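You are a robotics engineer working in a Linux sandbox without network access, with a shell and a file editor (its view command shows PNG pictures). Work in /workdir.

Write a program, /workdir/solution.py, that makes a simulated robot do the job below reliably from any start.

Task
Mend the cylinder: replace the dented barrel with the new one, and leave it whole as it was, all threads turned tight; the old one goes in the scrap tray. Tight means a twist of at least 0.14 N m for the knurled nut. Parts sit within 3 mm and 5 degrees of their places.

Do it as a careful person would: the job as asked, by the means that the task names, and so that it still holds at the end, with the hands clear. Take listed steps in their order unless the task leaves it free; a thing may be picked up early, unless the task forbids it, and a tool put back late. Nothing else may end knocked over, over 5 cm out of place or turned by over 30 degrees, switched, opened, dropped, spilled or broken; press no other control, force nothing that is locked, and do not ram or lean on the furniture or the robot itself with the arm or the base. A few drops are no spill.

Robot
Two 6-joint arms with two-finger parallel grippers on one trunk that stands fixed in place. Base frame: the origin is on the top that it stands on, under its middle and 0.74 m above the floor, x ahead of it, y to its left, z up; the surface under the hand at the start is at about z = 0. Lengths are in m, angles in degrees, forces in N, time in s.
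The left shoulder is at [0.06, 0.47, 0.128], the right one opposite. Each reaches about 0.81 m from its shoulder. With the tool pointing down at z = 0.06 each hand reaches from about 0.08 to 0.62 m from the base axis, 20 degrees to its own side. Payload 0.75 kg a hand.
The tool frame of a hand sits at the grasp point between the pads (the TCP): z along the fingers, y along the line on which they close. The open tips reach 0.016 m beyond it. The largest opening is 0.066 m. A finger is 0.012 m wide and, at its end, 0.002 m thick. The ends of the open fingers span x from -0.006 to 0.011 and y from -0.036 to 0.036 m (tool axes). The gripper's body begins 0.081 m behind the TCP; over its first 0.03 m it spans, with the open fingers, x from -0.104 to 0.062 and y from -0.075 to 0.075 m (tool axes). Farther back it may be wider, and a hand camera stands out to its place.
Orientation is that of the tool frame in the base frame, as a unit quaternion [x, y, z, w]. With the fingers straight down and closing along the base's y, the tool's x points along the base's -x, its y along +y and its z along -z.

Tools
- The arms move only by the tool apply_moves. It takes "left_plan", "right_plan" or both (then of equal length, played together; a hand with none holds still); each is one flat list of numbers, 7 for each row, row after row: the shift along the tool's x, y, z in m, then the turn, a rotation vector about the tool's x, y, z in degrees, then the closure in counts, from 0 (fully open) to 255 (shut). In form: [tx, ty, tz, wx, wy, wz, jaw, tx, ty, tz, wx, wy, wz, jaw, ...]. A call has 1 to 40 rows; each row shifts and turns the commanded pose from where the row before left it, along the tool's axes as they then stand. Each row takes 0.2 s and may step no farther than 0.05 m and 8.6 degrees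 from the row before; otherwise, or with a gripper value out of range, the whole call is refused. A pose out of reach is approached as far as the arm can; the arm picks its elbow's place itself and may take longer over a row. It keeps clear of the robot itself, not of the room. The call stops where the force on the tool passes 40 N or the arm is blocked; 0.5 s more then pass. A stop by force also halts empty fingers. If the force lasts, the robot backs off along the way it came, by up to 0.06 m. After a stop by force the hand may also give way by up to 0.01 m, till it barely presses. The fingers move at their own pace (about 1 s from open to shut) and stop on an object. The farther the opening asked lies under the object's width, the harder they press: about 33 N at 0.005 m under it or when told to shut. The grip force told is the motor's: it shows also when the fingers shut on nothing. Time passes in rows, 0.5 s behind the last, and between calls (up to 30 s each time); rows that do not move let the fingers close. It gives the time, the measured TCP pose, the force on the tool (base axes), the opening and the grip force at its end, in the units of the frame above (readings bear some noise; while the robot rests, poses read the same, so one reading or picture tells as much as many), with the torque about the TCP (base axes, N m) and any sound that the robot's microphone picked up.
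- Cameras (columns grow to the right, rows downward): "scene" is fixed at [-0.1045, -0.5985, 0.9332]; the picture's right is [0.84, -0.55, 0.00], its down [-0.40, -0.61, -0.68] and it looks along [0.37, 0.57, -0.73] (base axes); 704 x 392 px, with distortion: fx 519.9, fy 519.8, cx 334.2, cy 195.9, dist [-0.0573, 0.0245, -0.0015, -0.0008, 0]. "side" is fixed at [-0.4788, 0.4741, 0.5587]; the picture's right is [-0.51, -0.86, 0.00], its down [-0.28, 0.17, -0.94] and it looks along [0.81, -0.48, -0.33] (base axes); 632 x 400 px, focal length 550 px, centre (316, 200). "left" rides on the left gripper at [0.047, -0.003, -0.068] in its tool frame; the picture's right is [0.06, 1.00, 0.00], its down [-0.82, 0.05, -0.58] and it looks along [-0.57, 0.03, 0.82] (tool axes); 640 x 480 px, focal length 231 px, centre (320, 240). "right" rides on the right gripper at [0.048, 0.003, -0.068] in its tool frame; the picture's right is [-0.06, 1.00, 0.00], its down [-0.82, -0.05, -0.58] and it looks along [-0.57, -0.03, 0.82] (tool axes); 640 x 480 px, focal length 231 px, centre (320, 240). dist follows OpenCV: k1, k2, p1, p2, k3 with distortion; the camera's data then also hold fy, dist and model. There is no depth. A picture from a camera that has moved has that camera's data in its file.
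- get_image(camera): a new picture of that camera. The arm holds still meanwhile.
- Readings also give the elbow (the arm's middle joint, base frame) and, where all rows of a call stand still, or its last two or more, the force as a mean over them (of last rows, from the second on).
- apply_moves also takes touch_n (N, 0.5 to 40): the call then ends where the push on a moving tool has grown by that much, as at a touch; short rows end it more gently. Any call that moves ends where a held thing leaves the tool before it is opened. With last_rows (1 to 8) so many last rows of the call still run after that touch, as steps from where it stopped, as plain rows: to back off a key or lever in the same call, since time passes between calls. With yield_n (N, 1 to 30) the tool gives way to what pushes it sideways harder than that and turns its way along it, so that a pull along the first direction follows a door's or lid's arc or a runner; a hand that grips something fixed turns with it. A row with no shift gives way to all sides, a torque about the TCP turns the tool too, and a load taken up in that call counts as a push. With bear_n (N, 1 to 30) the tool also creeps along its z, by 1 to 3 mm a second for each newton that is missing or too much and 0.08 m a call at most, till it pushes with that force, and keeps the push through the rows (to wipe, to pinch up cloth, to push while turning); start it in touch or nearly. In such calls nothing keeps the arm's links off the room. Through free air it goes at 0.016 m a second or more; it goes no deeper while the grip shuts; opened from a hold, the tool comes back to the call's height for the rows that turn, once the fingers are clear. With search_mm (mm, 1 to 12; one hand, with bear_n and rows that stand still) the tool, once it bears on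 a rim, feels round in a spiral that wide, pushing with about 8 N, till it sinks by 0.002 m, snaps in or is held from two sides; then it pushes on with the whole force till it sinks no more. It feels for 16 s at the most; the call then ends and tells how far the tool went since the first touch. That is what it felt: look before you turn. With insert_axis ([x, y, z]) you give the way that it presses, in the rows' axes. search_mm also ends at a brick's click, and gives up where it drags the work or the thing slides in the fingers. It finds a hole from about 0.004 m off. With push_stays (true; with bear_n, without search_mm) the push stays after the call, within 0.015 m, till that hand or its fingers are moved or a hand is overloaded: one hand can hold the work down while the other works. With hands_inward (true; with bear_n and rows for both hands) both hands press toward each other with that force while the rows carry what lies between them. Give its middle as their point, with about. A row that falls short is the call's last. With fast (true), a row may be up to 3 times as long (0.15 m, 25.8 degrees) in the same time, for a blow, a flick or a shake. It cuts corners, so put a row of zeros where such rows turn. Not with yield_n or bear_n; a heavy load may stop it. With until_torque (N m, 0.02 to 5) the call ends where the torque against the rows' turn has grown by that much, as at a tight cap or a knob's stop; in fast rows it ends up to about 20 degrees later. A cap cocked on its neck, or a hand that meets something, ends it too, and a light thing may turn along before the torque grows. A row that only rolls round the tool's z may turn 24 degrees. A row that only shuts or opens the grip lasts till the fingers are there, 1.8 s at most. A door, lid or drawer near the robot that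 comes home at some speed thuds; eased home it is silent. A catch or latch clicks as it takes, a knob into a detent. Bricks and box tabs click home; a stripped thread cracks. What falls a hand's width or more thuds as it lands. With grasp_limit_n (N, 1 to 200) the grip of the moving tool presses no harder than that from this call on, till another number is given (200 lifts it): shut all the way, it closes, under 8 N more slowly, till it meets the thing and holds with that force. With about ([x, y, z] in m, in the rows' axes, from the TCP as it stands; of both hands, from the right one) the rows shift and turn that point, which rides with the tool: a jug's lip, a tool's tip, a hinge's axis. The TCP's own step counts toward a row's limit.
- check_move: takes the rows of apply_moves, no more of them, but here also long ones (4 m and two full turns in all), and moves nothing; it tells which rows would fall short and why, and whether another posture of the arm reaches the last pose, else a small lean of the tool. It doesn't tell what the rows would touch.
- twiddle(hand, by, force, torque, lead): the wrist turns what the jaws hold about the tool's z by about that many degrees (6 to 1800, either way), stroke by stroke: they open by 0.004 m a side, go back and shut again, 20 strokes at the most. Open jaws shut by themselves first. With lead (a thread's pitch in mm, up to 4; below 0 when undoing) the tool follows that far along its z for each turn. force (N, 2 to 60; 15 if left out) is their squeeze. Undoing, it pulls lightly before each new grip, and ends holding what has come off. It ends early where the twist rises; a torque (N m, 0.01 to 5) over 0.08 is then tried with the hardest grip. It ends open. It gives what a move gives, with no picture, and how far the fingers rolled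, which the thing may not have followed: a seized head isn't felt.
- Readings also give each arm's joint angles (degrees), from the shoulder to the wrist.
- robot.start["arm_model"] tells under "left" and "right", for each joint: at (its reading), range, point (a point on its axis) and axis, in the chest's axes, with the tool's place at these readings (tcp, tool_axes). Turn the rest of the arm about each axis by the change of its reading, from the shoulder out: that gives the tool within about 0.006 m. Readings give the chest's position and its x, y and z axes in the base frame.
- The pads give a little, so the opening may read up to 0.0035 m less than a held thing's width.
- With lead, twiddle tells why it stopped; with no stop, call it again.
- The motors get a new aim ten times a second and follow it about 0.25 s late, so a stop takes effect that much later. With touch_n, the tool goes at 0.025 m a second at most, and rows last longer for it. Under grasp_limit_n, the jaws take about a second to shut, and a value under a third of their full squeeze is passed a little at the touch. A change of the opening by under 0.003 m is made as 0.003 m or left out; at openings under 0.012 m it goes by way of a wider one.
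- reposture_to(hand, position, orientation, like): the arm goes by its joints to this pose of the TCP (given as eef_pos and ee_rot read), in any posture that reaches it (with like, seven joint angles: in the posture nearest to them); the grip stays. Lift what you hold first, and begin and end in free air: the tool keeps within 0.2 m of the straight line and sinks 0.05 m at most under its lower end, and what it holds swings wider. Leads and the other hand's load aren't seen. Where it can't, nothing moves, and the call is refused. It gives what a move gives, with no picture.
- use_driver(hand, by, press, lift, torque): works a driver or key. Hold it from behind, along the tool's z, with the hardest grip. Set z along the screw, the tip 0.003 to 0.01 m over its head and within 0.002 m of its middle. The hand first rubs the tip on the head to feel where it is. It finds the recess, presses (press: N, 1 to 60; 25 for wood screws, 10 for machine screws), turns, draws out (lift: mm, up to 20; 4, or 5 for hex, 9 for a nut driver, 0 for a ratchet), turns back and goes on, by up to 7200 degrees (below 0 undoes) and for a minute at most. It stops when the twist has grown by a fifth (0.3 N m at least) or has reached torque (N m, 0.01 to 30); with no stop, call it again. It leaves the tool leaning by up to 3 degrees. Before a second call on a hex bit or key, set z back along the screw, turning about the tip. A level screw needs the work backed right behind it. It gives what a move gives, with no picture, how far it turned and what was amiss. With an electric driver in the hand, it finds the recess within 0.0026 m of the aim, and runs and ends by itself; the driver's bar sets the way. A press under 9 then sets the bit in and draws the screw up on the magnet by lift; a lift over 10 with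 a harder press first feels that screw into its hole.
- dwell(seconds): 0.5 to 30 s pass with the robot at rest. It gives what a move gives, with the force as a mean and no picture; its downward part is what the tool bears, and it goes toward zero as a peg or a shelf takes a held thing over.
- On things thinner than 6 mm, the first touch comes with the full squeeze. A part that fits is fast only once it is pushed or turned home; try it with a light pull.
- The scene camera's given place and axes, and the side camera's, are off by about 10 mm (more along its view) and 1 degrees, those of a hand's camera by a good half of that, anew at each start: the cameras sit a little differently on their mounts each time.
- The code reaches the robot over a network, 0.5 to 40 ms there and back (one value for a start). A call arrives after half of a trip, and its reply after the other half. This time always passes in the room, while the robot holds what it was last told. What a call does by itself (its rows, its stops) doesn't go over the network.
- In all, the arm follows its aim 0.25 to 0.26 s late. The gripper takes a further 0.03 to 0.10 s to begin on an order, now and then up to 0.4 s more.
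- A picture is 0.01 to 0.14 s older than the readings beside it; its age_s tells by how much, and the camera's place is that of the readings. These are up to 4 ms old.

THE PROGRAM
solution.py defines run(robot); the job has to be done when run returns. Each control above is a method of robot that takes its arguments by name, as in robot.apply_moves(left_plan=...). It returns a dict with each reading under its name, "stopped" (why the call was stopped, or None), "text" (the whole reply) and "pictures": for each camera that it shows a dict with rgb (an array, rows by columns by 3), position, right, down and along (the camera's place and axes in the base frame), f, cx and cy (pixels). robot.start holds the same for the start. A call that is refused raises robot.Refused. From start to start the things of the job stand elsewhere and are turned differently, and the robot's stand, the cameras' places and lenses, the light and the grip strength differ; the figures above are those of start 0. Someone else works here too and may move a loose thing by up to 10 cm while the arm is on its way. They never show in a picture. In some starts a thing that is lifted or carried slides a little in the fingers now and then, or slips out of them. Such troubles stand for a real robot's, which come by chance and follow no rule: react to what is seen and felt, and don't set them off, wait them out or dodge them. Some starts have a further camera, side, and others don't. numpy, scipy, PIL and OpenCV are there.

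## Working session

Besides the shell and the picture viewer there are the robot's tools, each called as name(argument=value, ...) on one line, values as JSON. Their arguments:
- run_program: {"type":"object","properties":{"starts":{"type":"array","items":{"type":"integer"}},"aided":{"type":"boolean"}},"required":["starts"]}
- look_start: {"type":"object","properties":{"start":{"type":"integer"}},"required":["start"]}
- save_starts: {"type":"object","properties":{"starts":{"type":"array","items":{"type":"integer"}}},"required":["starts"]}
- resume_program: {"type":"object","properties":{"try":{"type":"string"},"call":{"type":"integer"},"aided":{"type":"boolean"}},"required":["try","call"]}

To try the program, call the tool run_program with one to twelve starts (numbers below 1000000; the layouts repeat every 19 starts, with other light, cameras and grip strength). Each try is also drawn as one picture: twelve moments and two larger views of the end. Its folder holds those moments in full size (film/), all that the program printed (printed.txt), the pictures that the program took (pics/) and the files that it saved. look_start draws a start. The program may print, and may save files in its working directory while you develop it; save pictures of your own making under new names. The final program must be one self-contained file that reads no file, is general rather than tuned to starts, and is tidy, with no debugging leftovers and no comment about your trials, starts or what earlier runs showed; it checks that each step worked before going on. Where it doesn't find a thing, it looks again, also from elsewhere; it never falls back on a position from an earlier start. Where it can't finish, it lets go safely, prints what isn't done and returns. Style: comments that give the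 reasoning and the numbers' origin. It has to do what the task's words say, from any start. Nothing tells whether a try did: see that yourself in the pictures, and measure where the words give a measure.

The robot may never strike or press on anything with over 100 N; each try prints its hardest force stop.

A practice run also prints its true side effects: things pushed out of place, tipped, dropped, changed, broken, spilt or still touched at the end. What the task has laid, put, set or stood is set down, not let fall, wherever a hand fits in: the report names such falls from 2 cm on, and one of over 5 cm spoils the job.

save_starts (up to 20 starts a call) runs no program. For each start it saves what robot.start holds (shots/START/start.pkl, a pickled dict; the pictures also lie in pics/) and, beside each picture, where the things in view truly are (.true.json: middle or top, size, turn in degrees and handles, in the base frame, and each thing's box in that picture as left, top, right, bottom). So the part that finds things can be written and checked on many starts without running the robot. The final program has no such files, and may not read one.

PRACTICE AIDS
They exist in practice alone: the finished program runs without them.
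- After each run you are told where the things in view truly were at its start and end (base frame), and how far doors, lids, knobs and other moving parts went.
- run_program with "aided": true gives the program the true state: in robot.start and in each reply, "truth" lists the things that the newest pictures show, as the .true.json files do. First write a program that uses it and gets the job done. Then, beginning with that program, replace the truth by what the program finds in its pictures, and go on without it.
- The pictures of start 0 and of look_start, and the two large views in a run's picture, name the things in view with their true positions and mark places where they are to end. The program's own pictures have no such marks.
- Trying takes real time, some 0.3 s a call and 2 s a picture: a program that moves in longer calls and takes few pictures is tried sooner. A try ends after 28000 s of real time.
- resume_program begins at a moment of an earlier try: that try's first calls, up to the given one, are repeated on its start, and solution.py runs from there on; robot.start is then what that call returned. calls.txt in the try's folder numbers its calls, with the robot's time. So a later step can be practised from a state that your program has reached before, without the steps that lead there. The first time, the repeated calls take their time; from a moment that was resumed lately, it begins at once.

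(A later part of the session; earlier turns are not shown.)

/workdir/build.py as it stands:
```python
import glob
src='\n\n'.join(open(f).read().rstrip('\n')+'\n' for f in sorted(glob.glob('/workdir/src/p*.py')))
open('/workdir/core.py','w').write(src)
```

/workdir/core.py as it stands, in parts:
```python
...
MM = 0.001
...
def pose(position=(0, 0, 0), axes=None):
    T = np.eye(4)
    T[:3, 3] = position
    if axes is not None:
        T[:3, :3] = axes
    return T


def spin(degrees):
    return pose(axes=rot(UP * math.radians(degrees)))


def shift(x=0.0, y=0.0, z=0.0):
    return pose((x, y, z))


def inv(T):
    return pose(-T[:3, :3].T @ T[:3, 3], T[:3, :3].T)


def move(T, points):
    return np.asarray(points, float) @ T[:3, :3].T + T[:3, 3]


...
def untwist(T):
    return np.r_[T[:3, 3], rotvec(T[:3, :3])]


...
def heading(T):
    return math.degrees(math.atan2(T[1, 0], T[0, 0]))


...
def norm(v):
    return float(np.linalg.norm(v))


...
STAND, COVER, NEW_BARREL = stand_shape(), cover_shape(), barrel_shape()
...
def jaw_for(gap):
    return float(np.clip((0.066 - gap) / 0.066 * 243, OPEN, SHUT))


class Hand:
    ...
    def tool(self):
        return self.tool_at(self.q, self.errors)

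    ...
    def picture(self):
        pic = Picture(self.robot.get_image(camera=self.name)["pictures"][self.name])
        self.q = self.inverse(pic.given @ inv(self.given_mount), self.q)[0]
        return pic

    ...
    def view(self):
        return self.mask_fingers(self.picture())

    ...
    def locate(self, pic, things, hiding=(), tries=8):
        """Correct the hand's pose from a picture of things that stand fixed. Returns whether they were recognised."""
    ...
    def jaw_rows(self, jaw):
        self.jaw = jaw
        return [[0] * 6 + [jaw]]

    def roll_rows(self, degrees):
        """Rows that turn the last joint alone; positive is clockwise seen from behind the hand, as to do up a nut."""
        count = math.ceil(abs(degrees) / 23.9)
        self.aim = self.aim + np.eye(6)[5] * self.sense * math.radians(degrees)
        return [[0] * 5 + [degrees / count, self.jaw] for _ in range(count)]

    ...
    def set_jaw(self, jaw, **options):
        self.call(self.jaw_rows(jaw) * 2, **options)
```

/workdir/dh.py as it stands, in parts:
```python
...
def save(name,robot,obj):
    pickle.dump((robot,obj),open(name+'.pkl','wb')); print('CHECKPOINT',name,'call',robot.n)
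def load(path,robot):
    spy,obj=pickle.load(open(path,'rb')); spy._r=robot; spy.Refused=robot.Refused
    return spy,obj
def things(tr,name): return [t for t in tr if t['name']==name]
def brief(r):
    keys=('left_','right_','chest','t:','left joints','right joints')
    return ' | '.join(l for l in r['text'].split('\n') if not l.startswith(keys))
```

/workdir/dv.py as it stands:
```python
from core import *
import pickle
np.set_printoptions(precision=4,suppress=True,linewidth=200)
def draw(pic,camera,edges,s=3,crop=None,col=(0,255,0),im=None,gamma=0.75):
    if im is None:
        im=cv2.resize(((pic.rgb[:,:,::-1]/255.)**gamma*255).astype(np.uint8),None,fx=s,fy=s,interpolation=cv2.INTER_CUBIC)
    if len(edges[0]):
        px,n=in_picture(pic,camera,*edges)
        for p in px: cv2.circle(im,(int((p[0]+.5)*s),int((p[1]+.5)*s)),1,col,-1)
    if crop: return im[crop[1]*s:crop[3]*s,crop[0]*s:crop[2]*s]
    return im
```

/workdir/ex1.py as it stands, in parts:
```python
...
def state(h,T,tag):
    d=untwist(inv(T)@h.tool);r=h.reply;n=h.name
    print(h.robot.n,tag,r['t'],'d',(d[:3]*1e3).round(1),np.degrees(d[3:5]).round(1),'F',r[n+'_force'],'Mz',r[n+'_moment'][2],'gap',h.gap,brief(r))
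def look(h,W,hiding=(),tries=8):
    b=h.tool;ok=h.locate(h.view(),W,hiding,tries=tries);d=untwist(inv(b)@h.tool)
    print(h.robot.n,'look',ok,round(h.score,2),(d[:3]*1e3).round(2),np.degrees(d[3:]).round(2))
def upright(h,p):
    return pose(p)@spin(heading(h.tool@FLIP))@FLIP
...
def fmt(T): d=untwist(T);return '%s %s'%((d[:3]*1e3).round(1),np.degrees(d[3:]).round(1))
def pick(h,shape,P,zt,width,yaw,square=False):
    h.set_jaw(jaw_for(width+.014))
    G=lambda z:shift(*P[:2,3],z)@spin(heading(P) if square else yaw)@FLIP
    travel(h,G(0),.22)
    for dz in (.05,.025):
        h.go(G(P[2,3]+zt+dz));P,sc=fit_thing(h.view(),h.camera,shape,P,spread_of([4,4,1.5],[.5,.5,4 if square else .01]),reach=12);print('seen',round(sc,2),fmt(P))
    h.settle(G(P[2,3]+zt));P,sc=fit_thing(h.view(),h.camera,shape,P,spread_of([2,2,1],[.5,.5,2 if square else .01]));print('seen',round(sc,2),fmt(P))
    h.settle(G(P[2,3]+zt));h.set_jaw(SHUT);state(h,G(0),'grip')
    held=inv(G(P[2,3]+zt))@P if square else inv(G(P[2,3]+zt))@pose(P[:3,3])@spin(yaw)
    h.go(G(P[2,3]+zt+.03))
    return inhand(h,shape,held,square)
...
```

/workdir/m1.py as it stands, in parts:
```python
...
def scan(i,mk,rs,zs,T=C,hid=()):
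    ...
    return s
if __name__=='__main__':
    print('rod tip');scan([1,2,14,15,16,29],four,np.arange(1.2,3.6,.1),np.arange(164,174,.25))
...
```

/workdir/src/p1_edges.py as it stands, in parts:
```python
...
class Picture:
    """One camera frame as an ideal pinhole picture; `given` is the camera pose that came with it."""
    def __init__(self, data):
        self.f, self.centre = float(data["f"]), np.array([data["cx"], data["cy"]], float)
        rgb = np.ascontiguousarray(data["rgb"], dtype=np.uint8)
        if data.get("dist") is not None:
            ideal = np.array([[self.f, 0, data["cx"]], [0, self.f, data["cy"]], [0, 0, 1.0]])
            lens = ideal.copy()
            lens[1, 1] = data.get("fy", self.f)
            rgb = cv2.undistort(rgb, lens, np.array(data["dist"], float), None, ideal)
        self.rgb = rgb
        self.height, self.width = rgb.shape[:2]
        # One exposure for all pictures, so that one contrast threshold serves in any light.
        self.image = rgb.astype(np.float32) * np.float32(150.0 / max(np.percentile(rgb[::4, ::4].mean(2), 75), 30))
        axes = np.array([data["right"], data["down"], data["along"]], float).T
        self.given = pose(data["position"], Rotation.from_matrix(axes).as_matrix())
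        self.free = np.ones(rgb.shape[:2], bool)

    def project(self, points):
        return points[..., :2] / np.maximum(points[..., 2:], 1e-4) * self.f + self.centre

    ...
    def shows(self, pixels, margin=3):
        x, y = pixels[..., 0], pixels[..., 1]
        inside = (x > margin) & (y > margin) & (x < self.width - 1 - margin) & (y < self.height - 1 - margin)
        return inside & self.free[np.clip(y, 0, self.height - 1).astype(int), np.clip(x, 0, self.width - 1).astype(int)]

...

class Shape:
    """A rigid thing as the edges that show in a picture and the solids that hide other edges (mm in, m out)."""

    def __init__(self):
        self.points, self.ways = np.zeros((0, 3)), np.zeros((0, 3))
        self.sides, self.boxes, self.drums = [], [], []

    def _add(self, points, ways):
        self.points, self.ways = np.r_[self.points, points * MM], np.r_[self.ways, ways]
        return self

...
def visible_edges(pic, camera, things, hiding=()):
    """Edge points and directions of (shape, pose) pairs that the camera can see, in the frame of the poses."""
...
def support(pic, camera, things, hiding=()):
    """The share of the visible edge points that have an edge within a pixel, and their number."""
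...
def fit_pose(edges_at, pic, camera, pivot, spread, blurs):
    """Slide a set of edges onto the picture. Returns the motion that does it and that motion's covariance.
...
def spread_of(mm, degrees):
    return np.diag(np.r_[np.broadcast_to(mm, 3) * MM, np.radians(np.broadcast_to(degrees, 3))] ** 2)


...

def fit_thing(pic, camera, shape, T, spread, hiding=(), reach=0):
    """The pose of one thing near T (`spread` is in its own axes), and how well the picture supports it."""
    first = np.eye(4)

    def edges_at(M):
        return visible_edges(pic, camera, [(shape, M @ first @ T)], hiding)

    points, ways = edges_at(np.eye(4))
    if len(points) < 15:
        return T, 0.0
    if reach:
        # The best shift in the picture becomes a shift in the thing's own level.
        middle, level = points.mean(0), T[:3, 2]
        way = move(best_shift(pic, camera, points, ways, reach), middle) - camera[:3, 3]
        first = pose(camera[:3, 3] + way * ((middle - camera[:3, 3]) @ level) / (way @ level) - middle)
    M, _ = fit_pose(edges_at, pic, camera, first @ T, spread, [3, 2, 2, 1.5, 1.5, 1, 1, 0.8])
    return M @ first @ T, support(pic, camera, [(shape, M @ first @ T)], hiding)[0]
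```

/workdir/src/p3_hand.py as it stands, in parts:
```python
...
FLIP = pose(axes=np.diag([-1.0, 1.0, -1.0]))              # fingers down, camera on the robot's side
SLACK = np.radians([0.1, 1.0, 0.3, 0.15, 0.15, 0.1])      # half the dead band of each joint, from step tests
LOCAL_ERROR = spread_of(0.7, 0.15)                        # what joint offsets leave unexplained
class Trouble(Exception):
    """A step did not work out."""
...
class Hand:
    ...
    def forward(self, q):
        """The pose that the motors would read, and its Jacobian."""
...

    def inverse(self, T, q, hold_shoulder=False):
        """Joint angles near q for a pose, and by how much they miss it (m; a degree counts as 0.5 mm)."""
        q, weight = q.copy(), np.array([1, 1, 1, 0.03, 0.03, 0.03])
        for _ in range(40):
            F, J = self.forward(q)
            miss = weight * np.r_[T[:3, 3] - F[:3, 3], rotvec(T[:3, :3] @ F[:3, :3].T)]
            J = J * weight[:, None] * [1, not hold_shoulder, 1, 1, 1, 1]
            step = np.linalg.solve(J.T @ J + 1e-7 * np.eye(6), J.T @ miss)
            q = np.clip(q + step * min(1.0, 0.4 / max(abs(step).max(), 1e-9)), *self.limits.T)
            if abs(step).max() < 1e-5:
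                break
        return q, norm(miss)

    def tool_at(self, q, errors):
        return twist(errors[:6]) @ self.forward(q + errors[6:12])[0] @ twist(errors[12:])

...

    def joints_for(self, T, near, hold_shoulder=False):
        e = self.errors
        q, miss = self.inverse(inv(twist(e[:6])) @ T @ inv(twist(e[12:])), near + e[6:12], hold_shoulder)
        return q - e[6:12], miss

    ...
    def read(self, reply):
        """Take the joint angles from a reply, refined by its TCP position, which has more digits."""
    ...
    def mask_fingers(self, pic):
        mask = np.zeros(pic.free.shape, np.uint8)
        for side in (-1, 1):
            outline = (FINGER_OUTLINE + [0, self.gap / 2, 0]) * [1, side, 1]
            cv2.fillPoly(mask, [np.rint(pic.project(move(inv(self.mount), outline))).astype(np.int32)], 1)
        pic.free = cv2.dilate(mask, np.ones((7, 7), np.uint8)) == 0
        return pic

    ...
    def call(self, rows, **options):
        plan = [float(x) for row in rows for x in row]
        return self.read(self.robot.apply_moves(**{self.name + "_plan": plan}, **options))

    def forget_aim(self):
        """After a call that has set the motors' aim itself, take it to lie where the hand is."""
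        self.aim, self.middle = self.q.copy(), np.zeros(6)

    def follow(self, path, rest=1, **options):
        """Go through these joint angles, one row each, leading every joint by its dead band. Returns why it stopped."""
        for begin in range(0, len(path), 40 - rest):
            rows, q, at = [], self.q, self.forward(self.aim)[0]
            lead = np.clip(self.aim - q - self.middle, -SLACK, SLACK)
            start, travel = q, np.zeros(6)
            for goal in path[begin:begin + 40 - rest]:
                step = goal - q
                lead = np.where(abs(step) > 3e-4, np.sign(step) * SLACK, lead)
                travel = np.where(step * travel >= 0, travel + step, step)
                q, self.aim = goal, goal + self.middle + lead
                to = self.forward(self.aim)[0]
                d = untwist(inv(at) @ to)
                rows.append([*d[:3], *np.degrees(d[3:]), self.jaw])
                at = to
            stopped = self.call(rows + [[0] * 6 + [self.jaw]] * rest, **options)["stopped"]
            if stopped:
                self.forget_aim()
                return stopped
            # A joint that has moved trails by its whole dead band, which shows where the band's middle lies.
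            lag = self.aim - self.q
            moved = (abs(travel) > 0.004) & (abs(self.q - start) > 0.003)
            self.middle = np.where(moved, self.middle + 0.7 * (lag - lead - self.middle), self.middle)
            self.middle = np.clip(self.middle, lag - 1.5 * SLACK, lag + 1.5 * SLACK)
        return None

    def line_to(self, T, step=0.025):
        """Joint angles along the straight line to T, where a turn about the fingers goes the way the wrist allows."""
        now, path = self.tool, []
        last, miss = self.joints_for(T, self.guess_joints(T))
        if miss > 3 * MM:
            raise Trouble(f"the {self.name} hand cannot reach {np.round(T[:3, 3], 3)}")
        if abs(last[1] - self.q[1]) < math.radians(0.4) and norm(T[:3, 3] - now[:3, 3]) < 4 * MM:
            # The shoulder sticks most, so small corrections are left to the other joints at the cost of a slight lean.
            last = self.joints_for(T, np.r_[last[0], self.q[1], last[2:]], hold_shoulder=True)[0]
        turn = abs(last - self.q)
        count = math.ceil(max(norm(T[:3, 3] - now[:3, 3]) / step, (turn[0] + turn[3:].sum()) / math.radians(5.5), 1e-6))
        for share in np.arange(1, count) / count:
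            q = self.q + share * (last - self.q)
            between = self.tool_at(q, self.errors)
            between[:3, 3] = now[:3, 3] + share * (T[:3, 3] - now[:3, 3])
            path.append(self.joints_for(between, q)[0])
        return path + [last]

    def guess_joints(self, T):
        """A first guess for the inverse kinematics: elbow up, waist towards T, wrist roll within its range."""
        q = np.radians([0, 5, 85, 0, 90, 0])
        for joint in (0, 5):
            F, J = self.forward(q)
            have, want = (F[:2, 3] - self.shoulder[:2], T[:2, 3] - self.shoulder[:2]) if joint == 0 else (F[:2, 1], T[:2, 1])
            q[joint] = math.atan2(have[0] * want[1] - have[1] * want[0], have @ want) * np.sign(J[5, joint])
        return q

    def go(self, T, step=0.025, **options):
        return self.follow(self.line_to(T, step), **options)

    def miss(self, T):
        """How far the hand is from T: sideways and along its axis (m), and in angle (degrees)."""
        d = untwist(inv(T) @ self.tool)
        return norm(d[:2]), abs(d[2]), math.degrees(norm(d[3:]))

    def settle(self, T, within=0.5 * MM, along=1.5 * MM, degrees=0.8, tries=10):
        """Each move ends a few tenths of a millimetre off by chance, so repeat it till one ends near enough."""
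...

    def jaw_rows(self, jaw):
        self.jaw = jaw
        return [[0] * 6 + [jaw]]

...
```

```bash
cd /workdir; cat runs/012_*/printed.txt; cat > an2.py <<'E'
from dv import *
import glob
from scipy.optimize import least_squares
for f in sorted(glob.glob('runs/012_*/D.pkl')):
    D=pickle.load(open(f,'rb'));M=np.array([d[0] for d in D])[1:];A=np.degrees([d[1] for d in D]);Q=np.degrees([d[2] for d in D])
    print(f)
    for j in range(6):
        def res(x):return np.clip(Q[:-1,j],A[1:,j]-x[0]-x[1],A[1:,j]-x[0]+x[1])-Q[1:,j]
        r=least_squares(res,[np.mean(A[:,j]-Q[:,j]),.5*np.std(A[:,j]-Q[:,j])]);e=r.fun
        stuck=abs(res(r.x)+Q[1:,j]-Q[:-1,j])<1e-9
        print(j,r.x.round(2),'res by mode',[round(e[M==m].std(),3) for m in range(5)],'stuck %d: %.3f moved %.3f'%(stuck.sum(),e[stuck].std() if stuck.any() else 0,e[~stuck].std()),'ac %.2f'%np.corrcoef(e[1:],e[:-1])[0,1])
D=pickle.load(open('runs/012_start2/D.pkl','rb'));A=np.degrees([d[1] for d in D]);Q=np.degrees([d[2] for d in D])
for i in range(22,40):print((A[i]-A[i-1]).round(2),(Q[i]-Q[i-1]).round(2),(A[i]-Q[i]).round(2))
for i in range(66,78):print((A[i]-A[i-1]).round(2),(Q[i]-Q[i-1]).round(2),(A[i]-Q[i]).round(2))
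E
python3 an2.py
```

```text
1798282923.4330451 1798283006.4525886
1798282924.2650537 1798283006.0336373
1798282922.623398 1798283011.3121867
runs/012_start2/D.pkl
0 [-0.13  0.09] res by mode [np.float64(0.09), np.float64(0.052), np.float64(0.077), np.float64(0.012), np.float64(0.059)] stuck 41: 0.023 moved 0.079 ac 0.13
1 [-0.36  1.16] res by mode [np.float64(0.134), np.float64(0.093), np.float64(0.059), np.float64(0.011), np.float64(0.135)] stuck 81: 0.036 moved 0.185 ac 0.12
2 [-0.15  0.35] res by mode [np.float64(0.318), np.float64(0.195), np.float64(0.205), np.float64(0.047), np.float64(0.279)] stuck 62: 0.169 moved 0.291 ac 0.02
3 [0.21 0.1 ] res by mode [np.float64(0.129), np.float64(0.097), np.float64(0.088), np.float64(0.035), np.float64(0.124)] stuck 36: 0.056 moved 0.119 ac 0.03
4 [-0.04  0.32] res by mode [np.float64(0.256), np.float64(0.152), np.float64(0.229), np.float64(0.141), np.float64(0.242)] stuck 73: 0.201 moved 0.233 ac -0.05
5 [-0.08  0.14] res by mode [np.float64(0.111), np.float64(0.081), np.float64(0.104), np.float64(0.04), np.float64(0.106)] stuck 31: 0.087 moved 0.097 ac 0.06
runs/012_start20/D.pkl
0 [-0.05  0.16] res by mode [np.float64(0.13), np.float64(0.055), np.float64(0.084), np.float64(0.009), np.float64(0.108)] stuck 57: 0.055 moved 0.128 ac 0.23
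1 [-0.3   0.95] res by mode [np.float64(0.071), np.float64(0.086), np.float64(0.094), np.float64(0.013), np.float64(0.105)] stuck 74: 0.044 moved 0.139 ac 0.21
2 [-0.32  0.49] res by mode [np.float64(0.132), np.float64(0.114), np.float64(0.109), np.float64(0.022), np.float64(0.083)] stuck 77: 0.047 moved 0.174 ac 0.18
3 [0.21 0.08] res by mode [np.float64(0.096), np.float64(0.083), np.float64(0.108), np.float64(0.052), np.float64(0.119)] stuck 17: 0.070 moved 0.099 ac -0.18
4 [0.05 0.26] res by mode [np.float64(0.144), np.float64(0.093), np.float64(0.136), np.float64(0.099), np.float64(0.175)] stuck 66: 0.113 moved 0.174 ac 0.11
5 [-0.03  0.21] res by mode [np.float64(0.144), np.float64(0.087), np.float64(0.117), np.float64(0.01), np.float64(0.14)] stuck 68: 0.089 moved 0.159 ac 0.13
runs/012_start4/D.pkl
0 [-0.14  0.16] res by mode [np.float64(0.069), np.float64(0.048), np.float64(0.051), np.float64(0.013), np.float64(0.07)] stuck 60: 0.025 moved 0.077 ac -0.17
1 [-0.35  1.07] res by mode [np.float64(0.132), np.float64(0.064), np.float64(0.074), np.float64(0.019), np.float64(0.166)] stuck 83: 0.034 moved 0.229 ac 0.35
2 [-0.21  0.42] res by mode [np.float64(0.192), np.float64(0.187), np.float64(0.147), np.float64(0.148), np.float64(0.213)] stuck 63: 0.143 moved 0.262 ac 0.33
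3 [0.3  0.14] res by mode [np.float64(0.081), np.float64(0.071), np.float64(0.11), np.float64(0.051), np.float64(0.089)] stuck 59: 0.063 moved 0.102 ac -0.16
4 [-0.03  0.25] res by mode [np.float64(0.175), np.float64(0.108), np.float64(0.128), np.float64(0.101), np.float64(0.18)] stuck 51: 0.104 moved 0.176 ac 0.04
5 [-0.11  0.17] res by mode [np.float64(0.118), np.float64(0.07), np.float64(0.122), np.float64(0.009), np.float64(0.084)] stuck 54: 0.059 moved 0.114 ac -0.22
[-0.09  0.43  0.74 -0.23 -0.19 -0.2 ] [-0.21  0.49  0.11 -0.19 -0.18 -0.12] [-0.22  0.76  0.07  0.06  0.02 -0.16]
[ 0.03 -1.09  0.08  0.42 -0.05  0.06] [ 0.02 -0.02 -0.01  0.15  0.19 -0.02] [-0.21 -0.31  0.15  0.33 -0.22 -0.08]
[ 0.12  0.02  0.39  0.    0.05 -0.19] [ 0.    0.02  0.39  0.21 -0.32  0.02] [-0.1  -0.31  0.15  0.12  0.15 -0.29]
[ 0.13 -0.15 -0.1  -0.32 -0.13  0.45] [ 0.01  0.02  0.03 -0.3   0.11 -0.03] [ 0.02 -0.48  0.02  0.11 -0.09  0.19]
[-0.32  0.63 -0.49  0.03  0.23 -0.11] [-0.06 -0.02 -0.   -0.01 -0.1   0.13] [-0.24  0.17 -0.46  0.15  0.24 -0.05]
[-0.08  0.45  0.84  0.17  0.4   0.03] [-0.06  0.    0.72  0.02  0.31 -0.02] [-0.26  0.62 -0.34  0.3   0.32 -0.  ]
[-0.04 -0.08  0.2  -0.03 -0.24  0.01] [-0.06  0.    0.01  0.01  0.   -0.08] [-0.24  0.54 -0.16  0.26  0.08  0.09]
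[-0.24  0.87 -0.08 -0.32  0.01  0.23] [-0.3   0.44  0.24 -0.2  -0.2   0.21] [-0.19  0.97 -0.48  0.14  0.29  0.11]
[ 0.29 -0.12 -0.19  0.78  0.07 -0.35] [ 0.15  0.14  0.01  0.47 -0.01  0.12] [-0.05  0.71 -0.69  0.45  0.37 -0.36]
[-0.08 -0.14 -0.36 -0.18 -0.28  0.26] [ 0.01 -0.   -0.87  0.06  0.22 -0.04] [-0.14  0.57 -0.18  0.21 -0.13 -0.06]
[ 0.3  -2.77  0.42 -0.54  0.21 -0.05] [ 0.16 -1.02  0.66 -0.42 -0.33  0.13] [ 0.   -1.19 -0.42  0.09  0.4  -0.24]
[ 0.1  -0.08  0.97  0.55 -0.4   0.01] [ 0.2  -0.01  0.32  0.12  0.02  0.  ] [-0.11 -1.26  0.22  0.52 -0.01 -0.23]
[-0.19  0.95 -0.66  0.29 -0.22 -0.13] [ 0.01 -0.   -0.    0.53 -0.29  0.01] [-0.3  -0.3  -0.44  0.29  0.06 -0.37]
[ 0.12 -0.03  0.02 -0.41  0.07 -0.25] [-0.   -0.01 -0.01 -0.33 -0.   -0.41] [-0.18 -0.32 -0.41  0.21  0.13 -0.21]
[-0.11  0.41 -0.03 -0.1   0.    0.23] [-0.03  0.02 -0.09  0.02  0.09 -0.01] [-0.26  0.06 -0.35  0.1   0.05  0.03]
[-0.05  0.31 -0.15 -0.2  -0.23  0.09] [-0.21 -0.01 -0.01  0.02 -0.09  0.01] [-0.1   0.39 -0.49 -0.11 -0.09  0.12]
[-0.19 -0.4   0.32  0.1   0.07 -0.45] [-0.11  0.   -0.02 -0.   -0.01 -0.1 ] [-0.18 -0.01 -0.15 -0.01 -0.01 -0.23]
[ 0.2   0.73 -0.52  0.15 -0.03 -0.09] [ 0.01  0.05 -0.18 -0.05 -0.19 -0.21] [ 0.    0.67 -0.49  0.2   0.15 -0.11]
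[0.   0.   0.   0.   0.04 0.  ] [ 0.    0.01 -0.    0.   -0.01  0.  ] [-0.13  0.17  0.19  0.22 -0.25 -0.33]
[0.   0.   0.   0.   0.05 0.  ] [ 0.01  0.01 -0.   -0.02  0.03  0.  ] [-0.14  0.16  0.19  0.24 -0.22 -0.33]
[ 0.   0.   0.   0.  -0.2  0. ] [ 0.01 -0.01 -0.01  0.02 -0.06  0.  ] [-0.15  0.17  0.2   0.22 -0.36 -0.34]
[0.   0.   0.   0.   0.17 0.  ] [ 0.01 -0.    0.    0.    0.    0.  ] [-0.15  0.17  0.19  0.22 -0.19 -0.34]
[ 0.    0.    0.    0.   -0.31  0.  ] [ 0.01  0.02 -0.   -0.03 -0.27 -0.1 ] [-0.16  0.15  0.19  0.24 -0.24 -0.24]
[ 0.    0.    0.    0.   -0.13  0.  ] [ 0.    0.02 -0.    0.   -0.04  0.  ] [-0.17  0.13  0.2   0.24 -0.33 -0.24]
[ 0.    0.    0.    0.   -0.11  0.  ] [ 0.    0.01 -0.    0.   -0.01  0.  ] [-0.17  0.12  0.2   0.24 -0.42 -0.24]
[0.   0.   0.   0.   0.46 0.  ] [-0.01  0.02  0.01 -0.   -0.01 -0.  ] [-0.16  0.1   0.19  0.24  0.04 -0.24]
[ 0.    0.    0.    0.   -0.37  0.  ] [-0.04  0.02  0.02  0.15 -0.2  -0.  ] [-0.12  0.08  0.17  0.09 -0.13 -0.23]
[0.   0.   0.   0.   0.13 0.  ] [-0.   -0.02  0.1   0.02 -0.12  0.  ] [-0.12  0.1   0.08  0.07  0.12 -0.23]
[0.   0.   0.   0.   0.22 0.  ] [ 0.02  0.    0.07 -0.03  0.09  0.01] [-0.14  0.1   0.01  0.1   0.25 -0.24]
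[0.   0.   0.   0.   0.09 0.  ] [-0.    0.    0.01 -0.    0.   -0.  ] [-0.13  0.1  -0.    0.11  0.33 -0.24]
```

```bash
cd /workdir
python3 - <<'E'
s=open('src/p3_hand.py').read()
s=s.replace("[0.1, 1.0, 0.3, 0.15, 0.15, 0.1])      #","[0.13, 1.05, 0.42, 0.1, 0.27, 0.17])  #")
a=s.index("    def follow(");b=s.index("    def line_to")
s=s[:a]+'''    def follow(self, path, **options):
        """Go through these joint angles, one row each, leading every joint by its dead band. Returns why it stopped."""
        for begin in range(0, len(path), 39):
            rows, q, at = [], self.q, self.forward(self.aim)[0]
            lead = np.clip(self.aim - q - self.middle, -SLACK, SLACK)
            travel = np.zeros(6)
            for goal in path[begin:begin + 39]:
                step = goal - q
                lead = np.where(abs(step) > 3e-4, np.sign(step) * SLACK, lead)
                travel = np.where(step * travel >= 0, travel + step, step)
                q, self.aim = goal, goal + self.middle + lead
                to = self.forward(self.aim)[0]
                d = untwist(inv(at) @ to)
                rows.append([*d[:3], *np.degrees(d[3:]), self.jaw])
                at = to
            stopped = self.call(rows + [[0] * 6 + [self.jaw]], **options)["stopped"]
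            if stopped:
                self.forget_aim()
                return stopped
            # What a driven joint falls short by is partly chance and partly the band's middle, which moves with gravity.
            self.middle = self.middle + np.select([abs(travel) > 0.03, abs(travel) > 3e-4], [0.7, 0.35]) * (q - self.q)
            lag = self.aim - self.q
            self.middle = np.clip(self.middle, lag - 1.1 * SLACK - 0.002, lag + 1.1 * SLACK + 0.002)
        return None

'''+s[b:]
a=s.index("    def line_to");b=s.index("    def guess_joints")
s=s[:a]+'''    def line_to(self, T, step=0.025):
        """Joint angles along the straight line to T, where a turn about the fingers goes the way the wrist allows."""
        now, path = self.tool, []
        last, miss = self.joints_for(T, self.guess_joints(T))
        if miss > 3 * MM:
            raise Trouble(f"the {self.name} hand cannot reach {np.round(T[:3, 3], 3)}")
        turn = abs(last - self.q)
        count = math.ceil(max(norm(T[:3, 3] - now[:3, 3]) / step, (turn[0] + turn[3:].sum()) / math.radians(5.5), 1e-6))
        for share in np.arange(1, count) / count:
            q = self.q + share * (last - self.q)
            between = self.tool_at(q, self.errors)
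            between[:3, 3] = now[:3, 3] + share * (T[:3, 3] - now[:3, 3])
            path.append(self.joints_for(between, q)[0])
        return path + [last]

'''+s[b:]
a=s.index("    def miss(");b=s.index("    def jaw_rows")
s=s[:a]+'''    def settle(self, T, within=0.5 * MM, along=1.5 * MM, degrees=0.8, point=np.eye(4), tries=12):
        """Trim the pose till `point` (a pose in the hand) is where T would bring it. Returns whether it got there.

        Each move ends some tenths of a millimetre off by chance, and the more so the more the big joints take part.
        """
        allowed = np.r_[within, within, along, np.radians([degrees, degrees, degrees])]
        for attempt in range(tries + 1):
            def miss(q):
                return untwist(inv(T @ point) @ self.tool_at(q, self.errors) @ point) / allowed

            now = miss(self.q)
            if max(norm(now[:2]), abs(now[2]), norm(now[3:5]), abs(now[5])) < 1:
                return True
            slope = np.array([miss(self.q + d) - now for d in 1e-5 * np.eye(6)]).T / 1e-5
            for joints in ([0, 4], [0, 3, 4, 5], [0, 2, 3, 4, 5], [0, 1, 2, 3, 4, 5]):
                step = np.zeros(6)
                step[joints] = -np.linalg.lstsq(slope[:, joints], now, rcond=None)[0]
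                if abs(now + slope @ step).max() < 0.6:
                    break
            if attempt == tries or (self.go(T) if abs(step).max() > 0.03 else self.follow([self.q + step])):
                return False

'''+s[b:]
s=s.replace('''    def inverse(self, T, q, hold_shoulder=False):''','''    def inverse(self, T, q):''').replace("J = J * weight[:, None] * [1, not hold_shoulder, 1, 1, 1, 1]","J = J * weight[:, None]")
s=s.replace("def joints_for(self, T, near, hold_shoulder=False):","def joints_for(self, T, near):").replace("near + e[6:12], hold_shoulder)","near + e[6:12])")
open('src/p3_hand.py','w').write(s)

s=open('src/p1_edges.py').read()
s=s.replace('''        self.free = np.ones(rgb.shape[:2], bool)
''','''        self.free = np.ones(rgb.shape[:2], bool)
        self.edge_maps = {}
''')
s=s.replace('''

class Shape:''','''
    def edge_map(self, slack):
        """For each pixel and each of 8 directions: how well an edge of that direction shows within `slack` pixels."""
        if not self.edge_maps:
            smooth = cv2.GaussianBlur(self.image, (0, 0), 0.7)
            gx, gy = cv2.Scharr(smooth, -1, 1, 0) / 32, cv2.Scharr(smooth, -1, 0, 1) / 32
            xx, yy, xy = (gx * gx).mean(2), (gy * gy).mean(2), (gx * gy).mean(2)
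            angle, strength = np.arctan2(2 * xy, xx - yy), (xx + yy) / (xx + yy + 6.0 ** 2)
            self.edge_maps[0] = [strength * np.maximum(np.cos(angle - k * math.pi / 4), 0) ** 2 for k in range(8)]
        if slack not in self.edge_maps:
            spread = [cv2.dilate(m, np.ones((2 * slack - 1,) * 2, np.uint8)) for m in self.edge_maps[0]]
            self.edge_maps[slack] = np.array([cv2.blur(m, (3, 3)) for m in spread])
        return self.edge_maps[slack]


class Shape:''')
a=s.index("def fit_thing")
s=s[:a]+'''def scan(pic, camera, points, ways, poses, slack):
    """A quick score for each of many poses of a set of edge points; points out of sight count as half-hearted."""
    maps, scores = pic.edge_map(slack), []
    for chunk in np.array_split(inv(camera) @ poses, len(poses) * len(points) // 200000 + 1):
        turn = chunk[:, :3, :3].transpose(0, 2, 1)
        local, along = points @ turn + chunk[:, None, :3, 3], ways @ turn
        pixels = pic.project(local)
        dx, dy = np.moveaxis(along[..., :2] * local[..., 2:] - local[..., :2] * along[..., 2:], -1, 0)
        direction = np.rint(np.arctan2(-dx, dy) * 8 / math.pi).astype(int) % 8
        x, y = np.moveaxis(np.rint(np.clip(pixels, 0, (pic.width - 1, pic.height - 1))).astype(int), -1, 0)
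        scores.append(np.where(pic.shows(pixels), maps[direction, y, x], 0.25).mean(1))
    return np.concatenate(scores)


def grid_of(*axes):
    """Poses for all combinations of shifts (three axes, m) and turns (three more, degrees)."""
    d = np.stack(np.meshgrid(*axes), -1).reshape(-1, 6).astype(float)
    poses = np.tile(np.eye(4), (len(d), 1, 1))
    poses[:, :3, 3], poses[:, :3, :3] = d[:, :3], Rotation.from_rotvec(np.radians(d[:, 3:])).as_matrix()
    return poses


def fit_thing(pic, camera, shape, T, spread, hiding=()):
    """How well the picture supports a thing near T, and its pose (`spread` is in the thing's own axes)."""
    M, _ = fit_pose(lambda M: visible_edges(pic, camera, [(shape, M @ T)], hiding), pic, camera, T, spread, [3, 2, 2, 1.5, 1, 1, 0.8])
    score, count = support(pic, camera, [(shape, M @ T)], hiding)
    return score * min(1.0, count / 30), M @ T
'''
open('src/p1_edges.py','w').write(s)
E
python3 build.py; cat > t2.py <<'E'
from dh import *
import json
def loadpic(f):
    d=json.load(open(f.replace('.png','.json')));d['rgb']=cv2.imread(f)[:,:,::-1];return Picture(d)
def inhand(h,pic,shape,held,square,top):
    sp=spread_of([2,.5,2],[.5,2,.5 if square else .01])
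    best=fit_thing(pic,h.mount,shape,held,sp)
    if best[0]<.85:
        grip=pose(move(held,[0,0,top]),held[:3,:3])
        poses=grip@grid_of(np.arange(-9,9.1,1)*MM,[0],np.arange(-12,4,1)*MM,[0],np.arange(-18,19,2),[0])@shift(z=-top)
        p,w=visible_edges(pic,h.mount,[(shape,held)]);b=inv(held)
        sc=scan(pic,h.mount,move(b,p)[::2],w[::2]@b[:3,:3].T,poses,2)
        for k in np.argsort(-sc)[:3]:
            best=max(best,fit_thing(pic,h.mount,shape,poses[k],sp),key=lambda x:x[0])
    return best
if __name__=='__main__':
    spy,(h,C,W)=pickle.load(open('runs/011_start0/barrel.pkl','rb'));h.gap=.0595
    for n in (403,406,429,434):
        pic=h.mask_fingers(loadpic(f'runs/011_start0/pics/{n}_left.png'));t0=time.time()
        sc,T=inhand(h,pic,COVER,inv(FLIP)@shift(z=-.02),True,.02);d=untwist(FLIP@T);print(n,sc,d[:3]*1e3,np.degrees(d[3:]),time.time()-t0)
E
python3 t2.py
```

```text
403 0.949572740224169 [  0.0217   0.0137 -19.6269] [-0.373   0.2128  0.2592] 0.0061016082763671875
406 0.9600078904340433 [ -0.8057   0.0255 -24.7561] [-0.0815  4.4473  0.187 ] 0.08862924575805664
429 0.9606927933667716 [ -0.7007   0.0208 -24.6697] [0.0548 3.8553 0.1451] 0.08092617988586426
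434 0.9577368905425925 [ -1.7503  -0.6289 -28.8709] [-0.1325  0.3032  0.1648] 0.07874798774719238
```

```bash
cd /workdir; python3 - <<'E'
s=open('ex1.py').read()
s=s[:s.index('def pick(')]
s+='''import t2
def pick(h,shape,P,zt,width,yaw,square=False):
    h.set_jaw(jaw_for(width+.014))
    G=lambda z:shift(*P[:2,3],z)@spin(heading(P) if square else yaw)@FLIP
    travel(h,G(0),.22)
    for dz in (.05,.025):
        h.go(G(P[2,3]+zt+dz));sc,P=fit_thing(h.view(),h.camera,shape,P,spread_of([4,4,1.5],[.5,.5,4 if square else .01]));print('seen',round(sc,2),fmt(P))
    h.go(G(P[2,3]+zt));n=h.robot.n;print(h.settle(G(P[2,3]+zt)),h.robot.n-n);h.set_jaw(SHUT);state(h,G(0),'grip')
    held=inv(G(P[2,3]+zt))@P if square else inv(G(P[2,3]+zt))@pose(P[:3,3])@spin(yaw)
    h.go(G(P[2,3]+zt+.03))
    return inhand(h,shape,held,square)
def inhand(h,shape,held,square=False,pic=None):
    sc,held=t2.inhand(h,pic or h.view(),shape,held,square,.02);print('held',round(sc,2),fmt(FLIP@held));return held
def aim_at(h,shape,held,goal,W,within=.0004,square=False):
    h.go(goal@inv(held))
    for i in range(4):
        pic=h.view();held=inhand(h,shape,held,square,pic);ok=h.locate(pic,W,[(shape,h.tool@held)])
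        print('  off',ok,round(h.score,2),fmt(inv(goal)@h.tool@held))
        n=h.robot.n;ok=h.settle(goal@inv(held),within,point=held);print('  settle',ok,h.robot.n-n,fmt(inv(goal)@h.tool@held))
        if h.robot.n==n:break
    return held
def lower(h,held,goal,n=6):
    s=h.go(goal@inv(held),step=.004,touch_n=n);print(h.robot.n,'lowered',bool(s),fmt(inv(goal)@h.tool@held),h.reply[h.name+'_force'])
'''
open('ex1.py','w').write(s)
E
cat > solution.py <<'E'
import sys; sys.path.insert(0,'/workdir')
from ex1 import *
def run(robot):
    robot,(h,C,W)=load('/workdir/runs/011_start0/barrel.pkl',robot)
    def tr(name): return [(t['centre'],t['yaw'],t['tilt']) for t in things(robot.truth,name)]
    W=[(STAND,C),(NEW_BARREL,C@shift(z=.07))]
    held=pick(h,COVER,shift(.141,.251,.005),.02,.06,0,True)
    travel(h,C@FLIP,.22)
    held=aim_at(h,COVER,held,C@shift(z=.174),W,square=True);print(tr('end cover'))
    for z in (165,155,147,136):lower(h,held,C@shift(z=z*MM));h.view();print(tr('end cover'))
    h.set_jaw(OPEN);h.go(C@shift(z=.2)@FLIP);h.view();print(tr('end cover'))
    W.append((COVER,C@shift(z=.14)));look(h,W)
    if h.score<.6:return
    save('cover',robot,(h,C,W))
    held=pick(h,NUT,shift(.211,.359,.004),.019,.022,-90)
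    N=C@shift(-.023,.023,.16)
    travel(h,C@FLIP,.215)
    held=aim_at(h,NUT,held,N@shift(z=.013),W,.0003)
    save('nut',robot,(h,C,W,held))
    lower(h,held,N@shift(z=.002),4);h.view();print([t for t in tr('knurled nut') if t[0][2]>.1])
    save('nuton',robot,(h,C,W,held))
    h.set_jaw(jaw_for(.031));h.view();print([t for t in tr('knurled nut') if t[0][2]>.1])
    for i in range(8):
        h.call(h.roll_rows(-168-h.roll))
        n=robot.n;print(h.settle(upright(h,move(N,[0,0,.025-.00093*(i+.5)])),within=.0006,along=.002),robot.n-n)
        h.call(h.jaw_rows(SHUT)+h.roll_rows(336),until_torque=.12);state(h,N@FLIP,'stroke %.0f'%h.roll)
        h.view();print([t for t in tr('knurled nut') if t[0][2]>.1])
        save('s%d'%i,robot,(h,C,W,held))
        if h.reply['stopped']:break
        h.set_jaw(jaw_for(.031))
E
```

```text
(no output)
```

resume_program(try="011_start0", call=345, aided=true)

```text
start 0: the program ran to its end; ended at 658 s after 135 calls; force stops 0; side effects: cyl nut1 is still touched; picture: runs/013_start0/film.png
truly, at the start (base frame, m): new barrel middle [0.325, 0.144, 0.035], turned -49.0 degrees; end cover middle [0.235, 0.075, 0.149], turned -90.0 degrees; knurled nut middle [0.212, 0.098, 0.17], turned -90.0 degrees; knurled nut middle [0.258, 0.098, 0.17], turned -90.0 degrees; knurled nut middle [0.212, 0.052, 0.17], turned -90.0 degrees; knurled nut middle [0.258, 0.052, 0.17], turned -90.0 degrees; dented barrel middle [0.235, 0.075, 0.105], turned -90.0 degrees; scrap tray top [0.319, -0.163, 0.004], turned -79.0 degrees; leaflet middle [0.512, 0.198, 0.133], turned -83.0 degrees; blue parts tray middle [0.255, 0.395, 0.008], turned -90.0 degrees; scrap tray middle [0.319, -0.163, 0.018], turned -79.0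 degrees
truly, at the end (base frame, m): new barrel middle [0.235, 0.075, 0.105], turned -86.0 degrees; end cover middle [0.235, 0.076, 0.149], turned -90.0 degrees; knurled nut middle [0.212, 0.098, 0.17], turned -76.0 degrees; knurled nut middle [0.211, 0.43, 0.014], turned -107.0 degrees; knurled nut middle [0.29, 0.363, 0.014], turned -113.0 degrees; dented barrel middle [0.327, 0.272, 0.035], turned -90.0 degrees; scrap tray top [0.319, -0.163, 0.004], turned -79.0 degrees; leaflet middle [0.512, 0.198, 0.133], turned -83.0 degrees; scrap tray middle [0.319, -0.163, 0.018], turned -79.0 degrees; blue parts tray middle [0.25, 0.392, 0.008], turned -90.0 degrees
 357.7   3.5] [-0.1 -0.  -0. ]
seen 0.95 [211.4 357.7   3.6] [-0.1 -0.1  0. ]
True 4
390 grip 545.5 d [ -0.5   0.1 -23.7] [0.6 0.2] F [-1.6, 0.9, 0.3] Mz 0.01 gap 0.0203 stops so far: 3, the hardest at 49 N
held 0.93 [ -0.6   0.  -20.2] [ 0.1 -1.  -0. ]
held 0.95 [ -0.5   0.1 -20.4] [ 0.2 -0.9  0. ]
  off True 0.82 [ 0.1 -1.5  1.6] [ 0.2 -0.5  0.3]
  settle True 2 [-0.2 -0.   1.2] [ 0.4  0.1 -0.2]
held 0.94 [ -0.7   0.1 -20.1] [ 0.3 -0.7  0. ]
  off True 0.83 [-0.7  0.4  1.5] [ 0.5  0.2 -0.2]
  settle True 3 [0.1 0.1 1.2] [0.3 0.2 0.1]
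held 0.95 [ -0.9   0.2 -20.1] [ 0.4 -0.5  0. ]
  off True 0.82 [-0.2 -0.3  1.3] [0.4 0.4 0.1]
  settle True 10 [-0.1  0.  -0.4] [ 0.2  0.1 -0.1]
held 0.94 [ -0.8   0.2 -20.1] [ 0.5 -0.5  0. ]
  off True 0.81 [-0.2  0.  -0.6] [ 0.3 -0.1 -0.1]
  settle True 0 [-0.2  0.  -0.6] [ 0.3 -0.1 -0.1]
CHECKPOINT nut call 415
416 lowered True [ 0.1 -0.3  3.6] [-0.2 -0.1 -0.1] [-1.2, 1.4, -2.3]
[([0.212, 0.098, 0.176], -16.0, 0)]
CHECKPOINT nuton call 417
[([0.212, 0.098, 0.176], -16.0, 0)]
True 1
422 stroke 167 576.8 d [  0.2   0.1 -24.9] [0.5 0.1] F [0.3, -0.1, 3.3] Mz 0.05 gap 0.0205 stops so far: 3, the hardest at 49 N
[([0.212, 0.098, 0.175], 10.0, 0)]
CHECKPOINT s0 call 423
True 2
428 stroke 167 587.2 d [  0.3   0.2 -23.2] [0.4 0.1] F [-1.3, 0.4, 4.4] Mz 0.05 gap 0.0207 stops so far: 3, the hardest at 49 N
[([0.212, 0.098, 0.174], 35.0, 0)]
CHECKPOINT s1 call 429
True 3
435 stroke 168 598.5 d [  0.1  -0.  -22.3] [ 0.5 -0.1] F [1.0, -1.8, 0.7] Mz 0.01 gap 0.0207 stops so far: 3, the hardest at 49 N
[([0.212, 0.098, 0.173], 59.0, 0)]
CHECKPOINT s2 call 436
True 4
443 stroke 168 610.7 d [  0.   -0.5 -21.5] [0.3 0.3] F [0.4, -3.0, 0.6] Mz 0.06 gap 0.0205 stops so far: 3, the hardest at 49 N
[([0.212, 0.098, 0.172], 83.0, 0)]
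CHECKPOINT s3 call 444
True 10
457 stroke 169 628.7 d [ -0.   -0.  -20.7] [ 0.  -0.2] F [-1.1, 2.6, -0.3] Mz 0.03 gap 0.0203 stops so far: 3, the hardest at 49 N
[([0.212, 0.098, 0.171], 107.0, 0)]
CHECKPOINT s4 call 458
True 8
469 stroke 168 644.6 d [ -0.2  -0.9 -19.1] [0.2 0. ] F [-1.3, 3.4, -3.2] Mz 0.01 gap 0.0203 stops so far: 3, the hardest at 49 N
[([0.212, 0.098, 0.17], 133.0, 0)]
CHECKPOINT s5 call 470
True 6
479 stroke 47 657.9 d [ -0.9   1.4 -18.9] [-0.2  0.3] F [-1.4, 4.4, -1.1] Mz -0.18 gap 0.0205 stops so far: 3, the hardest at 49 N | stopped in row 13 (left hand): the torque grew by the amount asked; the commanded pose is now the measured one
[([0.212, 0.098, 0.17], -76.0, 0)]
CHECKPOINT s6 call 480
```

```bash
cd /workdir; cat runs/013_start0/printed.txt | sed 's/stops so far: 3, the hardest at 49 N//' | head -52
```

```text
seen 0.92 [141.3 251.1   4.7] [-0.2  0.3 -0.9]
seen 0.93 [141.4 250.8   4.9] [-0.2  0.3 -0.9]
True 0
354 grip 512.7 d [  0.3   0.3 -25. ] [-0.2 -0.1] F [-0.6, -2.2, 11.0] Mz 0.03 gap 0.0595 
held 0.94 [  0.1   0.  -20. ] [-0.2  0.5  0.1]
held 0.95 [  0.   -0.  -19.9] [-0.3  0.5  0.1]
  off True 0.82 [ 1.1  0.2 -2.7] [ 0.2 -0.1 -0. ]
  settle True 3 [ 0.2 -0.   1. ] [0.  0.1 0. ]
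held 0.96 [  0.   -0.  -19.9] [-0.3  0.5  0.1]
  off True 0.83 [ 0.3 -0.   1.1] [ 0.1  0.1 -0. ]
  settle True 0 [ 0.3 -0.   1.1] [ 0.1  0.1 -0. ]
[([0.235, 0.075, 0.184], -90.0, 0)]
365 lowered False [-0.3  0.2  1.4] [0.1 0.2 0.3] [3.1, -8.1, 0.2]
[([0.235, 0.075, 0.175], -90.0, 0)]
367 lowered False [ 0.6 -0.  -4.2] [ 0.1  0.1 -0. ] [0.3, -3.1, 1.6]
[([0.236, 0.075, 0.16], -90.0, 0)]
369 lowered False [ 0.3  0.5 -0.8] [ 0.1  0.1 -0.1] [1.5, -2.7, 1.6]
[([0.235, 0.076, 0.155], -90.0, 0)]
371 lowered True [0.4 0.3 4. ] [-0.2 -0.  -0.1] [-0.7, 2.2, -3.8]
[([0.235, 0.076, 0.149], -90.0, 0)]
[([0.235, 0.076, 0.149], -90.0, 0)]
376 look True 0.86 [ 0.22 -0.3   0.21] [-0.1  -0.23 -0.03]
CHECKPOINT cover call 376
seen 0.99 [211.5 357.7   3.5] [-0.1 -0.  -0. ]
seen 0.95 [211.4 357.7   3.6] [-0.1 -0.1  0. ]
True 4
390 grip 545.5 d [ -0.5   0.1 -23.7] [0.6 0.2] F [-1.6, 0.9, 0.3] Mz 0.01 gap 0.0203 
held 0.93 [ -0.6   0.  -20.2] [ 0.1 -1.  -0. ]
held 0.95 [ -0.5   0.1 -20.4] [ 0.2 -0.9  0. ]
  off True 0.82 [ 0.1 -1.5  1.6] [ 0.2 -0.5  0.3]
  settle True 2 [-0.2 -0.   1.2] [ 0.4  0.1 -0.2]
held 0.94 [ -0.7   0.1 -20.1] [ 0.3 -0.7  0. ]
  off True 0.83 [-0.7  0.4  1.5] [ 0.5  0.2 -0.2]
  settle True 3 [0.1 0.1 1.2] [0.3 0.2 0.1]
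held 0.95 [ -0.9   0.2 -20.1] [ 0.4 -0.5  0. ]
  off True 0.82 [-0.2 -0.3  1.3] [0.4 0.4 0.1]
  settle True 10 [-0.1  0.  -0.4] [ 0.2  0.1 -0.1]
held 0.94 [ -0.8   0.2 -20.1] [ 0.5 -0.5  0. ]
  off True 0.81 [-0.2  0.  -0.6] [ 0.3 -0.1 -0.1]
  settle True 0 [-0.2  0.  -0.6] [ 0.3 -0.1 -0.1]
CHECKPOINT nut call 415
416 lowered True [ 0.1 -0.3  3.6] [-0.2 -0.1 -0.1] [-1.2, 1.4, -2.3]
[([0.212, 0.098, 0.176], -16.0, 0)]
CHECKPOINT nuton call 417
[([0.212, 0.098, 0.176], -16.0, 0)]
True 1
422 stroke 167 576.8 d [  0.2   0.1 -24.9] [0.5 0.1] F [0.3, -0.1, 3.3] Mz 0.05 gap 0.0205 
[([0.212, 0.098, 0.175], 10.0, 0)]
CHECKPOINT s0 call 423
True 2
428 stroke 167 587.2 d [  0.3   0.2 -23.2] [0.4 0.1] F [-1.3, 0.4, 4.4] Mz 0.05 gap 0.0207 
[([0.212, 0.098, 0.174], 35.0, 0)]
```

```bash
cd /workdir
cat > solution.py <<'E'
import sys; sys.path.insert(0,'/workdir')
from ex1 import *
def run(robot):
    robot,(h,C,W,held)=load('/workdir/runs/013_start0/s5.pkl',robot)
    def tr(): return [(t['centre'][2],t['yaw']) for t in things(robot.truth,'knurled nut') if t['centre'][2]>.1]
    N=C@shift(-.023,.023,.16)
    h.set_jaw(jaw_for(.031));h.call(h.roll_rows(-168-h.roll));h.settle(upright(h,move(N,[0,0,.019])),within=.0006,along=.002)
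    h.call(h.jaw_rows(SHUT)+h.roll_rows(120))
    def step(d):
        r=h.call(h.roll_rows(d)+h.jaw_rows(SHUT)*2);h.picture();print('roll %.1f aim %.1f'%(h.roll,h.sense*np.degrees(h.aim[5])),r['left_moment'][2],r['left_gripper_force'],h.gap,tr(),brief(r)[38:])
    for i in range(6):step(12)
    for i in range(16):step(5)
    print('back')
    for i in range(8):step(-6)
    print('again')
    for i in range(3):step(24)
E
```

```text
(no output)
```

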